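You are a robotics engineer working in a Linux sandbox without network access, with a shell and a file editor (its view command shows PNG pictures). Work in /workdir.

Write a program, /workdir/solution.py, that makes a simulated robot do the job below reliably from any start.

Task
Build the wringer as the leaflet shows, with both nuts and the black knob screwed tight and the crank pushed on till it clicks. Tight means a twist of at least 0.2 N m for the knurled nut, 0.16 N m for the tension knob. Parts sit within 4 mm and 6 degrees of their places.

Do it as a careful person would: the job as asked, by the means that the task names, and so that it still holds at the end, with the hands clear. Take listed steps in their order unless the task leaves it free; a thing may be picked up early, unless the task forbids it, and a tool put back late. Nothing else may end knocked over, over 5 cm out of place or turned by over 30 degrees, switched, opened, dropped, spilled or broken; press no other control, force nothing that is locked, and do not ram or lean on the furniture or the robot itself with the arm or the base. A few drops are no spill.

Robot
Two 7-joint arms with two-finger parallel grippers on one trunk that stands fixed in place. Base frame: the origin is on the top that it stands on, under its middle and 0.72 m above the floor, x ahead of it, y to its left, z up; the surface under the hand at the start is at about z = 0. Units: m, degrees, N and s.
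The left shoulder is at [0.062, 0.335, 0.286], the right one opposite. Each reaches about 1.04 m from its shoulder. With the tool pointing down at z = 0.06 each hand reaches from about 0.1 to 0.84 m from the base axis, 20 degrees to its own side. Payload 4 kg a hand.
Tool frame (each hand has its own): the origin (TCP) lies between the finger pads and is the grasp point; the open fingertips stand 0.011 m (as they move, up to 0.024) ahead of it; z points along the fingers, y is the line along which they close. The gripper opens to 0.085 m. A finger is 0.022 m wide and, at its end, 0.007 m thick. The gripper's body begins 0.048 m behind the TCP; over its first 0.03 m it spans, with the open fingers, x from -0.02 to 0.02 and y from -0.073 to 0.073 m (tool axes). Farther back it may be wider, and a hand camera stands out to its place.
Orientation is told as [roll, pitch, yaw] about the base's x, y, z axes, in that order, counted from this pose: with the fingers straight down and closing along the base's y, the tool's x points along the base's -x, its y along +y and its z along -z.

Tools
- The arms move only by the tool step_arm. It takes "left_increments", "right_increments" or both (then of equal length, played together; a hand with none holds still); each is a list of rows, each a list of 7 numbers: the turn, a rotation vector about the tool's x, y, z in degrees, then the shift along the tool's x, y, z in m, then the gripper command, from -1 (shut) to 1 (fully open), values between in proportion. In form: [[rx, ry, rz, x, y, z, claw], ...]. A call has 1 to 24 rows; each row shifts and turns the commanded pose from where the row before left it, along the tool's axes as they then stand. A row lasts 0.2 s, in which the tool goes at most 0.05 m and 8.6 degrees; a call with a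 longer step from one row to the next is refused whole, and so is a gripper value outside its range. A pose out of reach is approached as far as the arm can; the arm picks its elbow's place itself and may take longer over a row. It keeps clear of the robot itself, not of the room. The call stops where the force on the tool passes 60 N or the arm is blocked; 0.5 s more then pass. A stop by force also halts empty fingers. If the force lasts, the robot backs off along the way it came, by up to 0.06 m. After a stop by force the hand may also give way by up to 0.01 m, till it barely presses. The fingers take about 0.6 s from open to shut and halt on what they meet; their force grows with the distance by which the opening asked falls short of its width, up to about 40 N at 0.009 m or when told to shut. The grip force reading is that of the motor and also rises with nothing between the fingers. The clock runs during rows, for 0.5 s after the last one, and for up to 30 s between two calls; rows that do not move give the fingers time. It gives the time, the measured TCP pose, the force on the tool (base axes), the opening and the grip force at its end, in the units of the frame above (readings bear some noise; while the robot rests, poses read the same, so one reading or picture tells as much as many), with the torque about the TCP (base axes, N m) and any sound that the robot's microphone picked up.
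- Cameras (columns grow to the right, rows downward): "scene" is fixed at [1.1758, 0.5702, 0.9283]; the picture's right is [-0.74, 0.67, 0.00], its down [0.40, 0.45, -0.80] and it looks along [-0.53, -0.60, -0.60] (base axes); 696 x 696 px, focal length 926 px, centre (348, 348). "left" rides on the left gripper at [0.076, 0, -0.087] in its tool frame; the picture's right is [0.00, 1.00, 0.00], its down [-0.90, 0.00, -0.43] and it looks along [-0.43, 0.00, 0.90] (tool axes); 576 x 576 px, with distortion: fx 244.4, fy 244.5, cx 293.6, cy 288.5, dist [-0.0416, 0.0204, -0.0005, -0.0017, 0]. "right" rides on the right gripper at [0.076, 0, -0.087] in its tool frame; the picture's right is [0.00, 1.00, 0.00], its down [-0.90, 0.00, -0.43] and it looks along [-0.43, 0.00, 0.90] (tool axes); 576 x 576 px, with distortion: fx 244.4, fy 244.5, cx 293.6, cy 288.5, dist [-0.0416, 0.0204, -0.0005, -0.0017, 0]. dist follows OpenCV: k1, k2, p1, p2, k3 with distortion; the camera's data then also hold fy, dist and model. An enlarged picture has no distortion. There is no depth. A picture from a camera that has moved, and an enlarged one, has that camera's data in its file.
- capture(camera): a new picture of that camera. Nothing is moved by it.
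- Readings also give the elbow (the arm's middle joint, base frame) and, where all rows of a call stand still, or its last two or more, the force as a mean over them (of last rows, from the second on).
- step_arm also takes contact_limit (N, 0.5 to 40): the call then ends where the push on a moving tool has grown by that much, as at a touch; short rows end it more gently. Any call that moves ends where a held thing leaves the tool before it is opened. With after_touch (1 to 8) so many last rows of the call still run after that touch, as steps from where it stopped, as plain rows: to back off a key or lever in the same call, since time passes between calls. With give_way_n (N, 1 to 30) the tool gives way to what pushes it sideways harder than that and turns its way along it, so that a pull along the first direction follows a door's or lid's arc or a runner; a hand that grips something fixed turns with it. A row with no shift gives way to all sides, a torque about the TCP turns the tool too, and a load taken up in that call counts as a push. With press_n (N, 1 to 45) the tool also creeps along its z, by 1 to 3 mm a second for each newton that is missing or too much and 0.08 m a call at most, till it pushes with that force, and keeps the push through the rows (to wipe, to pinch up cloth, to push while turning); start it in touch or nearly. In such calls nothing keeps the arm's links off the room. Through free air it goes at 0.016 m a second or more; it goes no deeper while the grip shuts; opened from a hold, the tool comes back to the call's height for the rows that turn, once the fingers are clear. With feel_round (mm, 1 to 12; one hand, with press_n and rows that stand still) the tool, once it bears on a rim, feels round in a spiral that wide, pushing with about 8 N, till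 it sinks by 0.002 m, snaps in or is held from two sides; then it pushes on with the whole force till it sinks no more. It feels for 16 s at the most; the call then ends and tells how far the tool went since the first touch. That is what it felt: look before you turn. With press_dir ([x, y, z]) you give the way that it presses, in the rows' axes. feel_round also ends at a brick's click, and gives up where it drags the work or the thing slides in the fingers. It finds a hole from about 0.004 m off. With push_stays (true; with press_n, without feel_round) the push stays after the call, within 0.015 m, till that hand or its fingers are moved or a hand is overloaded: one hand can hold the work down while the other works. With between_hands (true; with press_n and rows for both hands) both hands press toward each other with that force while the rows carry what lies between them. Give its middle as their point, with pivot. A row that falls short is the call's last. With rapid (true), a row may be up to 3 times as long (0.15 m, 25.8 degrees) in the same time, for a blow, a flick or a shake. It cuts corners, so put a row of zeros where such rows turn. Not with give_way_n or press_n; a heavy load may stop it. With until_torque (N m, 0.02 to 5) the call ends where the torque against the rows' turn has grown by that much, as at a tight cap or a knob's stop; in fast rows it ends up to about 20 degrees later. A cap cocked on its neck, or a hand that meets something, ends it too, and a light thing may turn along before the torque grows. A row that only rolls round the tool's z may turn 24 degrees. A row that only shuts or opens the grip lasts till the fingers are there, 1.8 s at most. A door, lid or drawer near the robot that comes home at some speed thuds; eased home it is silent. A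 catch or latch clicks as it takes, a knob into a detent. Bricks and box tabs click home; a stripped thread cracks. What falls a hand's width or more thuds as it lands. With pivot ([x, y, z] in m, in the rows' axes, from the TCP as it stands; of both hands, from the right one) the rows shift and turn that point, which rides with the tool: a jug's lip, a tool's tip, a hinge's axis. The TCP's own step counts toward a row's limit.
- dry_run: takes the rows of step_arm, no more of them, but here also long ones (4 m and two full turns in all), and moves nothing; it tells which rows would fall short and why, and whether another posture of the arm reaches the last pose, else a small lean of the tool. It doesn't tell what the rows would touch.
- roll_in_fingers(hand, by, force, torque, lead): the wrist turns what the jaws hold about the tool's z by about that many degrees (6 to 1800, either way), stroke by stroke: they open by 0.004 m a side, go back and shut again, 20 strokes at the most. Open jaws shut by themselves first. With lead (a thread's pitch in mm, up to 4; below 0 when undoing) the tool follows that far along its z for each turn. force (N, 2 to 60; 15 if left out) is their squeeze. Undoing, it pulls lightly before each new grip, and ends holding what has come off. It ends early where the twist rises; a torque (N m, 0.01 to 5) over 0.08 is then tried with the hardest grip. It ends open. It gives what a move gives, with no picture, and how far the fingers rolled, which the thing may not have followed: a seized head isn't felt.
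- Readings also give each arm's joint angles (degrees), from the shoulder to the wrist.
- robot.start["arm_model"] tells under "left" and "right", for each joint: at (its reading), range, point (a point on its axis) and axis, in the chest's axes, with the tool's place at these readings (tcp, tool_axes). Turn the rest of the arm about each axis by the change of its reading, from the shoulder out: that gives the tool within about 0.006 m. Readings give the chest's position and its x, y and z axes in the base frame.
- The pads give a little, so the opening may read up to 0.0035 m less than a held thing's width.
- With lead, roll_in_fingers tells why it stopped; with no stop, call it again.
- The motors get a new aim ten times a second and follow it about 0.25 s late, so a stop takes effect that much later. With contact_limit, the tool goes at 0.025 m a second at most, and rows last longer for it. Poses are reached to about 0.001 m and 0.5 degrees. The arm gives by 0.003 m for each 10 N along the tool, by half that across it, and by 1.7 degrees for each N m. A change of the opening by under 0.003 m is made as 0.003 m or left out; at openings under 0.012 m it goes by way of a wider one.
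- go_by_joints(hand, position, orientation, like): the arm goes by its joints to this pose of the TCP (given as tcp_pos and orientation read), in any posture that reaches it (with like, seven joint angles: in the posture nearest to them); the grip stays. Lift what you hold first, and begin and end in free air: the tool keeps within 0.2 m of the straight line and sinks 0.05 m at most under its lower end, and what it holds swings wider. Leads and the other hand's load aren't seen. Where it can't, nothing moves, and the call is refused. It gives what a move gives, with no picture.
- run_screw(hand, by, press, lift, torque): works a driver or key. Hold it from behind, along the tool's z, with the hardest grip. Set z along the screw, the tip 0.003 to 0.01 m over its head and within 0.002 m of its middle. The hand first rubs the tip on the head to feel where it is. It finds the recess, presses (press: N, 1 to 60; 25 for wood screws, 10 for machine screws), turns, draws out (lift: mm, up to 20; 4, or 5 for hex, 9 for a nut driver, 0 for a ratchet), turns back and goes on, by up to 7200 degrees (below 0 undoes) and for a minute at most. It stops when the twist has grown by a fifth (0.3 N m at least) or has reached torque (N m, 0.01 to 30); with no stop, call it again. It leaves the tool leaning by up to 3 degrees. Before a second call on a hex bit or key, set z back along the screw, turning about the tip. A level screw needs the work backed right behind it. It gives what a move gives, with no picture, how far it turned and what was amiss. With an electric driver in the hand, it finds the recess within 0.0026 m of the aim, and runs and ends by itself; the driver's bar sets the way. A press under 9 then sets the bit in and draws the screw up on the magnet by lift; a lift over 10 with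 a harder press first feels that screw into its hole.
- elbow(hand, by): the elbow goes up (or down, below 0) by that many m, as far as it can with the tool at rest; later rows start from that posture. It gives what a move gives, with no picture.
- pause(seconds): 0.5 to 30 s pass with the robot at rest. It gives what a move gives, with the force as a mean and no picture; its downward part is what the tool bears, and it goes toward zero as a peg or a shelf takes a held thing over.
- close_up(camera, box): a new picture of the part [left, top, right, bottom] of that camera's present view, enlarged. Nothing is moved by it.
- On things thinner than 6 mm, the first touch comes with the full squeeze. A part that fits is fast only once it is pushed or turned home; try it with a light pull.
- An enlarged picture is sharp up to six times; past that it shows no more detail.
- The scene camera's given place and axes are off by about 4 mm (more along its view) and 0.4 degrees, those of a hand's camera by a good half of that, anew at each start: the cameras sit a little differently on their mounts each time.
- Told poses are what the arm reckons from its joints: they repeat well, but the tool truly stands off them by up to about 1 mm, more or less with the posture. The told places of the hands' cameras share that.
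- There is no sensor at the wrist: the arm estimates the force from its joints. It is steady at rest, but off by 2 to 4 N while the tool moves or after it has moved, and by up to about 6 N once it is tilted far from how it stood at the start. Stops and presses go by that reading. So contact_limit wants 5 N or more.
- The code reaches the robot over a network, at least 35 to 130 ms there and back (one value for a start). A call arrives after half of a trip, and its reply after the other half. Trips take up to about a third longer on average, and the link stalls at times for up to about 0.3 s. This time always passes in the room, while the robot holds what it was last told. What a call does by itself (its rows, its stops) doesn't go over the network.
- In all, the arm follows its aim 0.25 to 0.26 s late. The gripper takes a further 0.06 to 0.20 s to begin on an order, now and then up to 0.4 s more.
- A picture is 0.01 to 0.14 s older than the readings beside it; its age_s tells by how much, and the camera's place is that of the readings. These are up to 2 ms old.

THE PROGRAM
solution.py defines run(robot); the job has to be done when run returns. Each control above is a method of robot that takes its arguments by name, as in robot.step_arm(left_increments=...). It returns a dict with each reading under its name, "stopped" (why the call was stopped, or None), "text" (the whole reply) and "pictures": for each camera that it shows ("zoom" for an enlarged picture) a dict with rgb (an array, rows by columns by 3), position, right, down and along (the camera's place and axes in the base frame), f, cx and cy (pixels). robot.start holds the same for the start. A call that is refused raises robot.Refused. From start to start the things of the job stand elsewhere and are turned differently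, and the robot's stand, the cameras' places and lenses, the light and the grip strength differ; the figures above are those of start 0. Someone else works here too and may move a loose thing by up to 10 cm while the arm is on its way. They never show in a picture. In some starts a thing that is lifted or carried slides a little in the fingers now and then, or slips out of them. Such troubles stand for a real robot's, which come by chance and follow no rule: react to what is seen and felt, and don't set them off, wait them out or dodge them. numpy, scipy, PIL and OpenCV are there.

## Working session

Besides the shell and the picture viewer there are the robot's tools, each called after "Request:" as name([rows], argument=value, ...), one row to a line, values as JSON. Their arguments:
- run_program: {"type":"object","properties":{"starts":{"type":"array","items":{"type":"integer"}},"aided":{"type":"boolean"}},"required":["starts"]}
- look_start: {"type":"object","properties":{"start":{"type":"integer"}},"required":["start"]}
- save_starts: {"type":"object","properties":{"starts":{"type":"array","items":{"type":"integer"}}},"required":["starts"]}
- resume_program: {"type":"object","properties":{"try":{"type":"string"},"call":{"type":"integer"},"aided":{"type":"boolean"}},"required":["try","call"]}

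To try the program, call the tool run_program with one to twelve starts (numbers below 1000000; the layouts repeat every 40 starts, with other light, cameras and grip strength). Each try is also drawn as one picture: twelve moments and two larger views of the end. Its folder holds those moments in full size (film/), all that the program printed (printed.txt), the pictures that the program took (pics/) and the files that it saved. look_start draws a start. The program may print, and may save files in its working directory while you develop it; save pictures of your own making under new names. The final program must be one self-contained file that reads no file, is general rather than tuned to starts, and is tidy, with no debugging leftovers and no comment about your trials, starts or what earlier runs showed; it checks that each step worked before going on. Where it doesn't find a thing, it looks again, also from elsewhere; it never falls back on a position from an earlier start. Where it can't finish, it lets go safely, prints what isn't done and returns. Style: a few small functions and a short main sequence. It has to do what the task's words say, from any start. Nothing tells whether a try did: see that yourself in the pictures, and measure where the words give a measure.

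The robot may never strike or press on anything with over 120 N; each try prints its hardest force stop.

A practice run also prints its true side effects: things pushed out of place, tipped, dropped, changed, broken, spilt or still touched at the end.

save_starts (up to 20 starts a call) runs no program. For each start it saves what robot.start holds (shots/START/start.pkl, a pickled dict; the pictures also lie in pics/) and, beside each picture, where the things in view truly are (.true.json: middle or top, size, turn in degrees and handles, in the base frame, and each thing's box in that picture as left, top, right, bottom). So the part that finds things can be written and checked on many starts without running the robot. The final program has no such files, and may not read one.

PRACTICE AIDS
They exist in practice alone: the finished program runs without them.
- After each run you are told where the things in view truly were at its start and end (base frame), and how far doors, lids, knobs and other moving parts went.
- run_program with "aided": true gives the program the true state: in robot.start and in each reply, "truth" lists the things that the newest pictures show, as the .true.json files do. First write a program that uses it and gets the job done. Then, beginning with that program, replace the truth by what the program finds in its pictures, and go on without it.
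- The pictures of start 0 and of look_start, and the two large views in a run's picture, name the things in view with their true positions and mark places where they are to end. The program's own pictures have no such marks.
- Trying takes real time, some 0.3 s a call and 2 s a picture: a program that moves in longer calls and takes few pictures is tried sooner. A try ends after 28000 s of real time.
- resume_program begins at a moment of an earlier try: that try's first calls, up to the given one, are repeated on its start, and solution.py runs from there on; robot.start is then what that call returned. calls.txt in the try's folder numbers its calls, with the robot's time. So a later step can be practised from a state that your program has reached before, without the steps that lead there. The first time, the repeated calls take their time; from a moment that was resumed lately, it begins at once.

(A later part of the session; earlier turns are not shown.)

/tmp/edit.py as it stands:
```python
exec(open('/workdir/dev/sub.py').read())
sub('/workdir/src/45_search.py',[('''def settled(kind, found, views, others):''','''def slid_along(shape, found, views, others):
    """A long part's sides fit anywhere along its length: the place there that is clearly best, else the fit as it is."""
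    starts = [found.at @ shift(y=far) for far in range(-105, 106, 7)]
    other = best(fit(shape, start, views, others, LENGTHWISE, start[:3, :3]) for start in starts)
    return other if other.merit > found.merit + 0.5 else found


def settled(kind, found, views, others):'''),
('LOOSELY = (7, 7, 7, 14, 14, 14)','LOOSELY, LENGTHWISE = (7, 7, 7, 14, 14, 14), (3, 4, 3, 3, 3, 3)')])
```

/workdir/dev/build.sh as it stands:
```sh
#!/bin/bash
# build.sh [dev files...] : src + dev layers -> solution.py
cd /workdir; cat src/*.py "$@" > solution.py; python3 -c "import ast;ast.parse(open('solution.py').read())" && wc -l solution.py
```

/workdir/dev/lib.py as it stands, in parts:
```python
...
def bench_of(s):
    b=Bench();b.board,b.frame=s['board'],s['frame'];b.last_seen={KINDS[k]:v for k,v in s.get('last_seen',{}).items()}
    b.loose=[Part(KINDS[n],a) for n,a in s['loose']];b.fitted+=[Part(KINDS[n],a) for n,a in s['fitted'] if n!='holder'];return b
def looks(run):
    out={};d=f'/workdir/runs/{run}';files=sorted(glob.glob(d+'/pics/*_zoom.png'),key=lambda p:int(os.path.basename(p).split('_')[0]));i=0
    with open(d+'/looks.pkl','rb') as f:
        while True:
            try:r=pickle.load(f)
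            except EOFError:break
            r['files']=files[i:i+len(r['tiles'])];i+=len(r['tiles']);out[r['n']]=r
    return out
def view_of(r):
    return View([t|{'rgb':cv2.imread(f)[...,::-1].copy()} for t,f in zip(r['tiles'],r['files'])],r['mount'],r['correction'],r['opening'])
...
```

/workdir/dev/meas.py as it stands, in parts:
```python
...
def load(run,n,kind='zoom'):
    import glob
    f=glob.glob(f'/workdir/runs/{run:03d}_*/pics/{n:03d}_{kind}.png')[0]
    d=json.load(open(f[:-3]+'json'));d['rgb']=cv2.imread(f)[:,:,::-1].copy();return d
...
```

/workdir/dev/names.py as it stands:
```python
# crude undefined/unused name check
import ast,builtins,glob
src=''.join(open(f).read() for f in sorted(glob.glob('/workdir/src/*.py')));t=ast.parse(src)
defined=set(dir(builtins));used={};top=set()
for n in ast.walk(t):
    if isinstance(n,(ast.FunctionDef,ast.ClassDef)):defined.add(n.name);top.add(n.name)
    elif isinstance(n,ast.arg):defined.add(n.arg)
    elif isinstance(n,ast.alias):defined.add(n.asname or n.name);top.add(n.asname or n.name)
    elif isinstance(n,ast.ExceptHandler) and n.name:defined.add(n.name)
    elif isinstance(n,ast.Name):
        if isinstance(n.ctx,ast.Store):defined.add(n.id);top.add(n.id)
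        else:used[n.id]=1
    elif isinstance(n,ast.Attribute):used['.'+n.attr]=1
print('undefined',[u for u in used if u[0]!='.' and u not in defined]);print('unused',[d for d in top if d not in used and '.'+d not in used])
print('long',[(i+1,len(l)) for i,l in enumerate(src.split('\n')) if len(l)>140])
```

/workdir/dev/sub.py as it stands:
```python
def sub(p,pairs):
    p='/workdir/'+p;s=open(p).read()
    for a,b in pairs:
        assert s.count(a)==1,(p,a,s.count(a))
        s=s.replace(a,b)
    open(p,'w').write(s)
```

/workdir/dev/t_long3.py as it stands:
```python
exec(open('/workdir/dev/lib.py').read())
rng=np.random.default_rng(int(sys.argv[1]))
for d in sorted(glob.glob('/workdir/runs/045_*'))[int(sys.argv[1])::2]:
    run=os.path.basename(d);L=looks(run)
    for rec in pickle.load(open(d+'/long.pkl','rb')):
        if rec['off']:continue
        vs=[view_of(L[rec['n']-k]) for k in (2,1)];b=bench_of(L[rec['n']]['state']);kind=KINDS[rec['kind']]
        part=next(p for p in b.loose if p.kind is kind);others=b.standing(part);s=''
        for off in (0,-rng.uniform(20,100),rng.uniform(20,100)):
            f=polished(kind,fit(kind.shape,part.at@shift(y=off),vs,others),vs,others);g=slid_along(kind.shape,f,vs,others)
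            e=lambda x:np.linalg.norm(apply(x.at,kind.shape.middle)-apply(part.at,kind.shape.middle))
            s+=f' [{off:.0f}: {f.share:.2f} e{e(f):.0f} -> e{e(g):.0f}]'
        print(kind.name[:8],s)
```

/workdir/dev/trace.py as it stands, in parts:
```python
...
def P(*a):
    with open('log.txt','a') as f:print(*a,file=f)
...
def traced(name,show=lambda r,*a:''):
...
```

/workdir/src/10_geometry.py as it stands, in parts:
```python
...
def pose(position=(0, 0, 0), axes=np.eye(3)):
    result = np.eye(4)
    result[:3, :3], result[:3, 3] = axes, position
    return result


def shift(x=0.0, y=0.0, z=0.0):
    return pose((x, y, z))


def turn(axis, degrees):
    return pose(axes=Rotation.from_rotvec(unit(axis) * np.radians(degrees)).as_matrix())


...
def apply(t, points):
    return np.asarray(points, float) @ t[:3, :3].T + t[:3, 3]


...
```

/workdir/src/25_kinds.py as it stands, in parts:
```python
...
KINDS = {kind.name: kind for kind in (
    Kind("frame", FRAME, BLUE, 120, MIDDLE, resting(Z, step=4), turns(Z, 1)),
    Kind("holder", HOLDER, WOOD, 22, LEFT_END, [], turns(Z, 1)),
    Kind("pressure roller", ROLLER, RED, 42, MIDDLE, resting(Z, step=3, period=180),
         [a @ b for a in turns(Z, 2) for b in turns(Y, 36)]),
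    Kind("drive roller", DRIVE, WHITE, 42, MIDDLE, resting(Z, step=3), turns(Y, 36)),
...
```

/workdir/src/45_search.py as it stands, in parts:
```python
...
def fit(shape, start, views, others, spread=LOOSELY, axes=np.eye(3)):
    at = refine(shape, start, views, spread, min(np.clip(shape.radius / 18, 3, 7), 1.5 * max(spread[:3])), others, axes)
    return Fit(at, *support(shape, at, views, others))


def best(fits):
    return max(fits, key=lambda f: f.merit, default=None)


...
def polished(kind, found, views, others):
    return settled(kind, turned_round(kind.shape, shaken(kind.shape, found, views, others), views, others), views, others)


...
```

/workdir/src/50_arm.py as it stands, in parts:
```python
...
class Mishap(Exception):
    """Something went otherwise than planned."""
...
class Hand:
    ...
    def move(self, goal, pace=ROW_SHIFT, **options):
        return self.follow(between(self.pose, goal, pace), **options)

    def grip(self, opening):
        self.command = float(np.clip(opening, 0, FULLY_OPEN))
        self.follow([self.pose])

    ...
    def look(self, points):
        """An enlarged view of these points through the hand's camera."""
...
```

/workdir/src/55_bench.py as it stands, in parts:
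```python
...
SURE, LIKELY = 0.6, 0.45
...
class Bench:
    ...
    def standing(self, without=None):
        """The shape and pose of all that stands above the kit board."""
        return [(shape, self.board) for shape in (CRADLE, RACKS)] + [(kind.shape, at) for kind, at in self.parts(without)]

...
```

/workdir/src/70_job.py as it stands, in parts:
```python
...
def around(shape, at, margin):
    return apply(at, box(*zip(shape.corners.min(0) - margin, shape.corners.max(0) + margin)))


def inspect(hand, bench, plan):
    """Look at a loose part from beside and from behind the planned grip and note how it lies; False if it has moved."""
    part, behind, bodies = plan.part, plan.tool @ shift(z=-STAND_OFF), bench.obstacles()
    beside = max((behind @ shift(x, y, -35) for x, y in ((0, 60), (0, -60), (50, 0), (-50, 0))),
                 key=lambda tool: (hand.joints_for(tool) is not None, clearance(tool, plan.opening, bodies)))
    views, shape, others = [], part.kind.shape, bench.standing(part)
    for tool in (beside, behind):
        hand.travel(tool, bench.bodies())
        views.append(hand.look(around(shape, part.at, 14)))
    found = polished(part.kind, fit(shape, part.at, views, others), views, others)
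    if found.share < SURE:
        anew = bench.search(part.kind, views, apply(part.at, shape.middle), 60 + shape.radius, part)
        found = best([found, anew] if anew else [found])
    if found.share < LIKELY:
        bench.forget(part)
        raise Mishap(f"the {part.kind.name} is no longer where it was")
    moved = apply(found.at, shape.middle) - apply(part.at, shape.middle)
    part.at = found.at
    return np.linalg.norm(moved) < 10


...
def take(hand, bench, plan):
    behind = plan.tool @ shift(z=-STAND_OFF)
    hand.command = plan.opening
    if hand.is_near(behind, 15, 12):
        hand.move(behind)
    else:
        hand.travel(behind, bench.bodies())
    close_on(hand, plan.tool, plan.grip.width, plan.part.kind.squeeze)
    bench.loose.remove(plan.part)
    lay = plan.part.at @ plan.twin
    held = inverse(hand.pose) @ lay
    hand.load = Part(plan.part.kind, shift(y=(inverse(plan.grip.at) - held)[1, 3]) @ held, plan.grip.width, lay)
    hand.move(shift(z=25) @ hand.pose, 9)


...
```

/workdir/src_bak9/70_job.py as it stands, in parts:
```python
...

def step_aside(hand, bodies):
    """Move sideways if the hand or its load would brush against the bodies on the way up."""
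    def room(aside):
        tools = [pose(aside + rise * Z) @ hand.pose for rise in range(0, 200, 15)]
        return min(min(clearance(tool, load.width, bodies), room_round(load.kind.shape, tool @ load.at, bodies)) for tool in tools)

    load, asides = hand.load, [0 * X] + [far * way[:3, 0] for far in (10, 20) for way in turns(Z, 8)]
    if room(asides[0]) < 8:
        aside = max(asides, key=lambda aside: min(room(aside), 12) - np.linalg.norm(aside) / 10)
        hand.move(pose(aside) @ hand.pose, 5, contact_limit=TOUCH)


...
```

```bash
cd /workdir && sed -i "s#'/workdir/src#'src#" /tmp/edit.py && python3 /tmp/edit.py && (OMP_NUM_THREADS=1 python3 dev/t_long3.py 0 & OMP_NUM_THREADS=1 python3 dev/t_long3.py 1; wait) | sort
```

```text
bar  [0: 0.80 e0 -> e0] [-35: 0.57 e35 -> e0] [27: 0.55 e16 -> e0]
bar  [0: 0.80 e0 -> e0] [-44: 0.60 e41 -> e1] [54: 0.50 e54 -> e1]
bar  [0: 0.81 e0 -> e0] [-36: 0.57 e34 -> e0] [41: 0.81 e0 -> e0]
bar  [0: 0.81 e0 -> e0] [-86: 0.48 e82 -> e1] [53: 0.62 e47 -> e1]
bar  [0: 0.82 e0 -> e0] [-68: 0.62 e71 -> e0] [47: 0.57 e16 -> e0]
bar  [0: 0.83 e0 -> e0] [-61: 0.65 e60 -> e0] [29: 0.83 e0 -> e0]
bar  [0: 0.83 e0 -> e0] [-69: 0.65 e64 -> e0] [78: 0.53 e79 -> e0]
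bar  [0: 0.83 e0 -> e0] [-75: 0.65 e73 -> e0] [51: 0.53 e48 -> e0]
bar  [0: 0.85 e0 -> e0] [-47: 0.66 e48 -> e0] [32: 0.60 e16 -> e0]
bar  [0: 0.86 e0 -> e0] [-67: 0.68 e69 -> e0] [41: 0.86 e0 -> e0]
bridge  [0: 0.74 e0 -> e0] [-22: 0.46 e18 -> e0] [30: 0.47 e48 -> e0]
bridge  [0: 0.79 e0 -> e0] [-31: 0.45 e26 -> e0] [78: 0.47 e71 -> e0]
bridge  [0: 0.79 e0 -> e0] [-51: 0.45 e51 -> e0] [91: 0.46 e95 -> e0]
bridge  [0: 0.80 e0 -> e0] [-64: 0.53 e66 -> e0] [22: 0.80 e0 -> e0]
bridge  [0: 0.81 e0 -> e0] [-88: 0.45 e86 -> e0] [89: 0.53 e81 -> e0]
bridge  [0: 0.83 e0 -> e0] [-56: 0.53 e44 -> e0] [84: 0.54 e80 -> e0]
bridge  [0: 0.83 e0 -> e0] [-80: 0.54 e69 -> e0] [42: 0.53 e41 -> e0]
bridge  [0: 0.85 e0 -> e0] [-63: 0.56 e62 -> e0] [95: 0.51 e75 -> e0]
bridge  [0: 0.85 e0 -> e0] [-87: 0.50 e60 -> e0] [61: 0.62 e52 -> e0]
bridge  [0: 0.86 e0 -> e0] [-70: 0.49 e70 -> e0] [82: 0.53 e84 -> e0]
drip pan  [0: 0.79 e0 -> e0] [-32: 0.59 e35 -> e0] [86: 0.46 e50 -> e0]
drip pan  [0: 0.80 e0 -> e0] [-46: 0.49 e48 -> e0] [83: 0.36 e62 -> e0]
drip pan  [0: 0.86 e0 -> e0] [-23: 0.80 e3 -> e0] [62: 0.57 e64 -> e0]
drip pan  [0: 0.86 e0 -> e0] [-59: 0.53 e62 -> e0] [91: 0.46 e44 -> e3]
drip pan  [0: 0.86 e0 -> e0] [-71: 0.50 e86 -> e0] [42: 0.43 e41 -> e0]
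drip pan  [0: 0.86 e0 -> e0] [-89: 0.51 e96 -> e2] [23: 0.74 e2 -> e2]
drip pan  [0: 0.87 e0 -> e0] [-27: 0.71 e5 -> e0] [87: 0.55 e82 -> e0]
drip pan  [0: 0.88 e0 -> e0] [-61: 0.46 e53 -> e0] [96: 0.47 e117 -> e33]
drip pan  [0: 0.90 e0 -> e0] [-97: 0.49 e48 -> e0] [78: 0.90 e0 -> e0]
drip pan  [0: 0.91 e0 -> e0] [-69: 0.50 e55 -> e0] [51: 0.61 e43 -> e0]
drive ro  [0: 0.76 e0 -> e0] [-23: 0.80 e0 -> e0] [21: 0.76 e0 -> e0]
drive ro  [0: 0.79 e0 -> e0] [-95: 0.33 e95 -> e18] [49: 0.38 e42 -> e0]
drive ro  [0: 0.82 e0 -> e0] [-32: 0.86 e0 -> e0] [96: 0.27 e86 -> e0]
drive ro  [0: 0.82 e0 -> e0] [-63: 0.81 e0 -> e0] [42: 0.39 e42 -> e0]
drive ro  [0: 0.82 e0 -> e0] [-75: 0.31 e86 -> e18] [83: 0.26 e74 -> e0]
drive ro  [0: 0.83 e0 -> e0] [-100: 0.35 e85 -> e18] [98: 0.26 e90 -> e0]
drive ro  [0: 0.83 e0 -> e0] [-83: 0.34 e73 -> e18] [39: 0.83 e0 -> e0]
drive ro  [0: 0.84 e0 -> e0] [-78: 0.35 e73 -> e18] [34: 0.84 e0 -> e0]
drive ro  [0: 0.85 e0 -> e0] [-44: 0.85 e0 -> e0] [56: 0.37 e42 -> e0]
drive ro  [0: 0.87 e0 -> e0] [-57: 0.37 e61 -> e18] [25: 0.87 e0 -> e0]
feed boa  [0: 0.70 e0 -> e0] [-38: 0.57 e46 -> e1] [24: 0.70 e0 -> e0]
feed boa  [0: 0.74 e0 -> e0] [-61: 0.47 e54 -> e0] [80: 0.54 e74 -> e0]
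feed boa  [0: 0.78 e0 -> e0] [-80: 0.59 e85 -> e0] [63: 0.53 e63 -> e0]
feed boa  [0: 0.79 e0 -> e0] [-59: 0.59 e72 -> e0] [98: 0.57 e96 -> e0]
feed boa  [0: 0.80 e0 -> e0] [-38: 0.80 e0 -> e0] [70: 0.58 e75 -> e0]
feed boa  [0: 0.80 e0 -> e0] [-74: 0.58 e63 -> e0] [72: 0.62 e73 -> e0]
feed boa  [0: 0.81 e0 -> e0] [-85: 0.61 e85 -> e0] [20: 0.81 e0 -> e0]
feed boa  [0: 0.83 e0 -> e0] [-69: 0.62 e76 -> e0] [93: 0.47 e93 -> e0]
feed boa  [0: 0.83 e0 -> e0] [-90: 0.47 e86 -> e0] [58: 0.60 e58 -> e0]
feed boa  [0: 0.86 e0 -> e0] [-62: 0.63 e56 -> e0] [45: 0.86 e0 -> e0]
pressure  [0: 0.76 e0 -> e0] [-71: 0.33 e45 -> e0] [88: 0.31 e87 -> e0]
pressure  [0: 0.81 e0 -> e0] [-89: 0.32 e82 -> e0] [63: 0.39 e53 -> e0]
pressure  [0: 0.82 e0 -> e0] [-33: 0.43 e28 -> e0] [98: 0.40 e74 -> e0]
pressure  [0: 0.82 e0 -> e0] [-75: 0.34 e74 -> e0] [72: 0.38 e59 -> e0]
pressure  [0: 0.82 e0 -> e0] [-90: 0.32 e74 -> e0] [25: 0.83 e0 -> e0]
pressure  [0: 0.83 e0 -> e0] [-85: 0.40 e67 -> e0] [93: 0.29 e93 -> e0]
pressure  [0: 0.84 e0 -> e0] [-31: 0.84 e0 -> e0] [52: 0.39 e41 -> e0]
pressure  [0: 0.85 e0 -> e0] [-35: 0.85 e0 -> e0] [84: 0.31 e88 -> e0]
pressure  [0: 0.86 e0 -> e0] [-66: 0.37 e57 -> e0] [46: 0.43 e28 -> e0]
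pressure  [0: 0.89 e0 -> e0] [-45: 0.35 e49 -> e0] [54: 0.37 e42 -> e0]
```

```bash
cd /workdir && cat > /tmp/edit.py <<'EOF'
exec(open('/workdir/dev/sub.py').read())
sub('src/45_search.py',[('''def slid_along(shape, found, views, others):
    """A long part's sides fit anywhere along its length: the place there that is clearly best, else the fit as it is."""
    starts = [found.at @ shift(y=far) for far in range(-105, 106, 7)]
    other = best(fit(shape, start, views, others, LENGTHWISE, start[:3, :3]) for start in starts)
    return other if other.merit > found.merit + 0.5 else found
''','''def slid_along(kind, at, views, others):
    """A long part's sides fit anywhere along its length: a pose there that fits clearly better than this one, or None."""
    if not kind.is_long:
        return None
    fits = {far: fit(kind.shape, at @ shift(y=far), views, others, LENGTHWISE, at[:3, :3]) for far in range(-105, 106, 7)}
    found = best(found for far, found in fits.items() if abs(far) > 10)
    return found.at if found.share > SURE and found.merit > max(fits[far].merit for far in (-7, 0, 7)) + 0.45 else None
''')])
sub('src/70_job.py',[('''    found = polished(part.kind, fit(shape, part.at, views, others), views, others)
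''','''    slid = slid_along(part.kind, part.at, views, others)
    found = polished(part.kind, fit(shape, part.at if slid is None else slid, views, others), views, others)
'''),
('''def step_aside(hand, bodies):''','''def has_moved(hand, bench, part):
    """Whether a gripped long part lies off lengthwise, which its width can't tell; a place that was seen twice is trusted."""
    middle = apply(part.at, part.kind.shape.middle)
    if not part.kind.is_long or np.linalg.norm(bench.last_seen.get(part.kind, np.inf) - middle) < 6:
        return False
    if slid_along(part.kind, part.at, [hand.look(around(part.kind.shape, part.at, 60))], bench.standing(part)) is None:
        return False
    bench.last_seen[part.kind] = middle
    return True


def step_aside(hand, bodies):'''),
('''    bench.loose.remove(plan.part)
    lay =''','''    if has_moved(hand, bench, plan.part):
        hand.grip(plan.opening)
        hand.move(hand.pose @ shift(z=-40), 20)
        raise Mishap(f"the {plan.part.kind.name} has moved along its length")
    bench.loose.remove(plan.part)
    lay =''')])
EOF
python3 /tmp/edit.py; cat > dev/t_long3.py <<'EOF'
exec(open('/workdir/dev/lib.py').read())
rng=np.random.default_rng(int(sys.argv[1]))
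for d in sorted(glob.glob('/workdir/runs/045_*'))[int(sys.argv[1])::2]:
    run=os.path.basename(d);L=looks(run)
    for rec in pickle.load(open(d+'/long.pkl','rb')):
        b=bench_of(L[rec['n']]['state']);kind=KINDS[rec['kind']]
        part=next(p for p in b.loose if p.kind is kind);others=b.standing(part)
        print('grip',kind.name,'moved' if rec['off'] else 'still','flagged' if slid_along(kind,rec['expected'],[view_of(L[rec['n']])],others) is not None else 'passed')
        vs=[view_of(L[rec['n']-k]) for k in (2,1)]
        for off in (0,-rng.uniform(15,100),rng.uniform(15,100)):
            at=part.at@shift(y=off)
            at=pose(rng.normal(0,2 if off else 1,3)*(1,1,.3))@at@turn(at[2,:3],rng.normal(0,1.5 if off else .5))
            s=slid_along(kind,at,vs,others)
            f=polished(kind,fit(kind.shape,at if s is None else s,vs,others),vs,others)
            e=np.linalg.norm(apply(f.at,kind.shape.middle)-apply(part.at,kind.shape.middle))
            print('look',kind.name,'moved' if off else 'still','right' if e<3 else f'WRONG {f.share:.2f} e{e:.0f}' if f.share>SURE else 'to search')
EOF
(OMP_NUM_THREADS=1 python3 dev/t_long3.py 0 >/tmp/a0 & OMP_NUM_THREADS=1 python3 dev/t_long3.py 1 >/tmp/a1; wait); cat /tmp/a0 /tmp/a1 | sort | uniq -c
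```

```text
Still running in the background as job /tmp/bash_jobs.1000/5824a70d322c (pid 10460).
```

```bash
cat /tmp/bash_jobs.1000/5824a70d322c/stdout /tmp/bash_jobs.1000/5824a70d322c/stderr
```

```text
     10 grip bar moved flagged
     10 grip bar still passed
     10 grip bridge moved flagged
     10 grip bridge still passed
      9 grip drip pan moved flagged
      1 grip drip pan moved passed
     10 grip drip pan still passed
     10 grip drive roller moved flagged
     10 grip drive roller still passed
      4 grip feed board moved flagged
      6 grip feed board moved passed
     10 grip feed board still passed
      9 grip pressure roller moved flagged
      1 grip pressure roller moved passed
     10 grip pressure roller still passed
     39 look bar moved right
      1 look bar moved to search
     20 look bar still right
     38 look bridge moved right
      2 look bridge moved to search
     20 look bridge still right
      1 look drip pan moved WRONG 0.62 e28
      1 look drip pan moved WRONG 0.68 e31
     31 look drip pan moved right
      7 look drip pan moved to search
     20 look drip pan still right
     40 look drive roller moved right
     20 look drive roller still right
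     40 look feed board moved right
     20 look feed board still right
     40 look pressure roller moved right
     20 look pressure roller still right
```

```bash
cd /workdir; cat > dev/stress4.py <<'EOF'

# ================================================================ DEV STRESS 4: each long part is once believed to lie off lengthwise
import zlib
RNG=np.random.default_rng(zlib.crc32(os.getcwd().encode()));DONE=set()
_in4=inspect
def inspect(hand,bench,plan):
    ok=_in4(hand,bench,plan);k=plan.part.kind
    if ok and k.is_long and k not in DONE:
        DONE.add(k);d=RNG.choice((-1,1))*RNG.uniform(30,80);plan.part.at=plan.part.at@shift(y=d);P('  DEV SHIFT',k.name,d)
    return ok
traced('has_moved',lambda r,*a:r)
_as4=assemble
def assemble(l,r,b,todo):
    del todo[11:];_as4(l,r,b,todo)
EOF
dev/build.sh dev/trace.py dev/stress4.py dev/full_main.py
```

```text
1873 solution.py
```

Request:
run_program(starts=[79007,81014,81033], aided=true)

```text
start 79007: the program ran to its end; ended at 688 s after 503 calls; force stops 0; side effects: none; picture: runs/046_start79007/film.png
truly, at the start (base frame, m): drip pan middle [0.385, 0.055, 0.021], turned 180.0 degrees; drive roller middle [0.491, -0.321, 0.03], turned 180.0 degrees; pressure roller middle [0.564, -0.33, 0.03], turned 180.0 degrees; bearing fork middle [0.341, -0.13, 0.039], turned 96.0 degrees; pressure block middle [0.502, -0.116, 0.032], turned -147.0 degrees; rubber buffer middle [0.56, -0.152, 0.017], turned 104.0 degrees; bearing fork middle [0.407, -0.131, 0.039], turned 178.0 degrees; pressure block middle [0.372, -0.07, 0.032], turned 14.0 degrees; rubber buffer middle [0.605, -0.086, 0.013], turned 96.0 degrees; pressure bar middle [0.435, -0.545, 0.021], turned 180.0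 degrees; bridge plate middle [0.435, -0.715, 0.024], turned 180.0 degrees; feed board middle [0.435, -0.623, 0.021], turned 180.0 degrees; knurled nut middle [0.572, 0.044, 0.017], turned -87.0 degrees; knurled nut middle [0.582, 0.112, 0.009], turned 72.0 degrees; tension knob middle [0.503, -0.005, 0.036], turned 90.0 degrees; crank middle [0.311, -0.044, 0.049], turned -180.0 degrees
truly, at the end (base frame, m): drip pan middle [0.351, -0.331, 0.037], turned 90.0 degrees; drive roller middle [0.35, -0.322, 0.094], turned 0.0 degrees; pressure roller middle [0.351, -0.33, 0.136], turned 180.0 degrees; bearing fork middle [0.35, -0.205, 0.109], turned 90.0 degrees; pressure block middle [0.349, -0.455, 0.164], turned -90.0 degrees; rubber buffer middle [0.349, -0.455, 0.171], turned 81.0 degrees; bearing fork middle [0.35, -0.455, 0.109], turned -90.0 degrees; pressure block middle [0.35, -0.205, 0.164], turned 90.0 degrees; rubber buffer middle [0.349, -0.205, 0.171], turned 91.0 degrees; pressure bar middle [0.35, -0.33, 0.183], turned 90.0 degrees; bridge plate middle [0.35, -0.33, 0.206], turned 90.0 degrees; feed board middle [0.435, -0.623, 0.021], turned 180.0 degrees; knurled nut middle [0.572, 0.044, 0.017], turned -87.0 degrees; knurled nut middle [0.582, 0.112, 0.009], turned 72.0 degrees; tension knob middle [0.503, -0.005, 0.036], turned 90.0 degrees; crank middle [0.311, -0.044, 0.049], turned -180.0 degrees
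Trying again: the drip pan has moved along its length.
Trying again: the drive roller has moved along its length.
Trying again: the pressure roller has moved along its length.
Trying again: the bar has moved along its length.
Trying again: the bridge has moved along its length.

start 81014: the program ran to its end; ended at 786 s after 542 calls; force stops 0; side effects: none; picture: runs/046_start81014/film.png
truly, at the start (base frame, m): drip pan middle [0.386, 0.065, 0.019], turned -5.0 degrees; drive roller middle [0.541, -0.371, 0.03], turned 180.0 degrees; pressure roller middle [0.614, -0.38, 0.03], turned 180.0 degrees; bearing fork middle [0.441, -0.184, 0.039], turned -134.0 degrees; pressure block middle [0.394, -0.172, 0.032], turned -177.0 degrees; rubber buffer middle [0.63, -0.205, 0.017], turned -27.0 degrees; bearing fork middle [0.462, -0.097, 0.039], turned -128.0 degrees; pressure block middle [0.543, -0.109, 0.032], turned 35.0 degrees; rubber buffer middle [0.61, -0.12, 0.017], turned 90.0 degrees; pressure bar middle [0.485, -0.595, 0.021], turned 180.0 degrees; bridge plate middle [0.542, -0.827, 0.017], turned -31.0 degrees; feed board middle [0.485, -0.673, 0.021], turned 180.0 degrees; knurled nut middle [0.327, -0.199, 0.017], turned -70.0 degrees; knurled nut middle [0.633, -0.058, 0.017], turned 47.0 degrees; tension knob middle [0.576, 0.037, 0.027], turned 78.0 degrees; crank middle [0.361, -0.094, 0.049], turned -180.0 degrees
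truly, at the end (base frame, m): drip pan middle [0.399, -0.379, 0.037], turned -90.0 degrees; drive roller middle [0.4, -0.371, 0.094], turned -180.0 degrees; pressure roller middle [0.4, -0.379, 0.136], turned -180.0 degrees; bearing fork middle [0.4, -0.505, 0.109], turned -90.0 degrees; pressure block middle [0.399, -0.255, 0.164], turned 90.0 degrees; rubber buffer middle [0.398, -0.255, 0.171], turned -32.0 degrees; bearing fork middle [0.4, -0.254, 0.109], turned -90.0 degrees; pressure block middle [0.399, -0.505, 0.164], turned 90.0 degrees; rubber buffer middle [0.399, -0.504, 0.171], turned 69.0 degrees; pressure bar middle [0.399, -0.381, 0.183], turned 90.0 degrees; bridge plate middle [0.4, -0.38, 0.206], turned -90.0 degrees; feed board middle [0.485, -0.673, 0.021], turned 180.0 degrees; knurled nut middle [0.327, -0.199, 0.017], turned -70.0 degrees; knurled nut middle [0.633, -0.058, 0.017], turned 47.0 degrees; tension knob middle [0.552, -0.055, 0.036], turned 165.0 degrees; crank middle [0.361, -0.094, 0.049], turned -180.0 degrees
Trying again: the drip pan has moved along its length.
Trying again: the drip pan slipped out.
Trying again: the drive roller has moved along its length.
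Trying again: the pressure roller has moved along its length.
Trying again: the bar has moved along its length.
Trying again: the bridge has moved along its length.

start 81033: the program ran to its end; ended at 686 s after 489 calls; force stops 0; side effects: none; picture: runs/046_start81033/film.png
truly, at the start (base frame, m): drip pan middle [0.309, 0.08, 0.021], turned 3.0 degrees; drive roller middle [0.491, -0.321, 0.03], turned 180.0 degrees; pressure roller middle [0.564, -0.33, 0.03], turned 180.0 degrees; bearing fork middle [0.308, -0.129, 0.039], turned 146.0 degrees; pressure block middle [0.48, -0.12, 0.032], turned 90.0 degrees; rubber buffer middle [0.605, -0.138, 0.012], turned -133.0 degrees; bearing fork middle [0.412, -0.12, 0.039], turned -57.0 degrees; pressure block middle [0.46, -0.06, 0.032], turned 86.0 degrees; rubber buffer middle [0.525, -0.082, 0.017], turned -51.0 degrees; pressure bar middle [0.435, -0.545, 0.021], turned 180.0 degrees; bridge plate middle [0.407, -0.736, 0.024], turned -178.0 degrees; feed board middle [0.435, -0.623, 0.021], turned 180.0 degrees; knurled nut middle [0.494, 0.061, 0.017], turned -27.0 degrees; knurled nut middle [0.396, 0.004, 0.017], turned 113.0 degrees; tension knob middle [0.503, -0.005, 0.036], turned 90.0 degrees; crank middle [0.311, -0.044, 0.049], turned -180.0 degrees
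truly, at the end (base frame, m): drip pan middle [0.351, -0.33, 0.037], turned -90.0 degrees; drive roller middle [0.349, -0.323, 0.094], turned 0.0 degrees; pressure roller middle [0.351, -0.33, 0.136], turned 180.0 degrees; bearing fork middle [0.35, -0.205, 0.109], turned 90.0 degrees; pressure block middle [0.35, -0.455, 0.164], turned 90.0 degrees; rubber buffer middle [0.35, -0.205, 0.171], turned -148.0 degrees; bearing fork middle [0.35, -0.456, 0.109], turned -90.0 degrees; pressure block middle [0.35, -0.205, 0.164], turned 90.0 degrees; rubber buffer middle [0.349, -0.455, 0.171], turned -81.0 degrees; pressure bar middle [0.349, -0.331, 0.183], turned 90.0 degrees; bridge plate middle [0.351, -0.33, 0.206], turned 90.0 degrees; feed board middle [0.435, -0.623, 0.021], turned 180.0 degrees; knurled nut middle [0.494, 0.061, 0.017], turned -27.0 degrees; knurled nut middle [0.396, 0.004, 0.017], turned 113.0 degrees; tension knob middle [0.503, -0.005, 0.036], turned 90.0 degrees; crank middle [0.311, -0.044, 0.049], turned -180.0 degrees
Trying again: the drip pan has moved along its length.
Trying again: the drive roller has moved along its length.
Trying again: the pressure roller has moved along its length.
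Trying again: the bar has moved along its length.
Trying again: the bridge has moved along its length.
```

```bash
cd /workdir && dev/build.sh && python3 dev/names.py && cp solution.py dev/solution_v047.py; for d in runs/046_*; do grep -h "DEV SHIFT\|has_moved" $d/log.txt | grep -v "look #" | cut -c1-36 | tr -s ' \n' ' '; echo; done
```

```text
1759 solution.py
undefined []
unused ['run', '_', '__init__']
long []
 DEV SHIFT drip pan 74.464455625353 has_moved (1.7s) True has_moved (1.6s) False has_moved (0.0s) False has_moved (0.0s) False DEV SHIFT drive roller 47.49677387 has_moved (2.0s) True has_moved (2.0s) False DEV SHIFT pressure roller -68.6728 has_moved (1.2s) True has_moved (1.1s) False has_moved (0.0s) False has_moved (0.0s) False has_moved (0.0s) False has_moved (0.0s) False has_moved (0.0s) False DEV SHIFT bar 47.18175858814294 has_moved (1.4s) True has_moved (1.4s) False DEV SHIFT bridge 53.51049605862733 has_moved (1.3s) True has_moved (1.0s) False 
 has_moved (0.0s) False DEV SHIFT drip pan 66.339356753286 has_moved (1.2s) True has_moved (1.7s) False has_moved (1.7s) False has_moved (0.0s) False has_moved (0.0s) False DEV SHIFT drive roller 72.64795104 has_moved (2.1s) True has_moved (2.0s) False DEV SHIFT pressure roller -65.5154 has_moved (1.5s) True has_moved (1.3s) False has_moved (0.0s) False has_moved (0.0s) False has_moved (0.0s) False has_moved (0.0s) False DEV SHIFT bar -78.58431085902038 has_moved (1.3s) True has_moved (1.2s) False DEV SHIFT bridge 53.42159339891674 has_moved (1.7s) True has_moved (1.5s) False 
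 DEV SHIFT drip pan -51.25198483398 has_moved (1.2s) True has_moved (1.1s) False has_moved (0.0s) False has_moved (0.0s) False DEV SHIFT drive roller 40.06721208 has_moved (1.9s) True has_moved (2.1s) False DEV SHIFT pressure roller 56.18826 has_moved (1.8s) True has_moved (1.9s) False has_moved (0.0s) False has_moved (0.0s) False has_moved (0.0s) False has_moved (0.0s) False DEV SHIFT bar 43.070421145898685 has_moved (1.5s) True has_moved (1.4s) False DEV SHIFT bridge 31.40131048127067 has_moved (1.4s) True has_moved (1.2s) False 
```

```bash
cd /workdir; grep -c "DEV\|pickle\|truth" solution.py; cmp solution.py dev/solution_v047.py && echo clean
```

```text
0
clean
```

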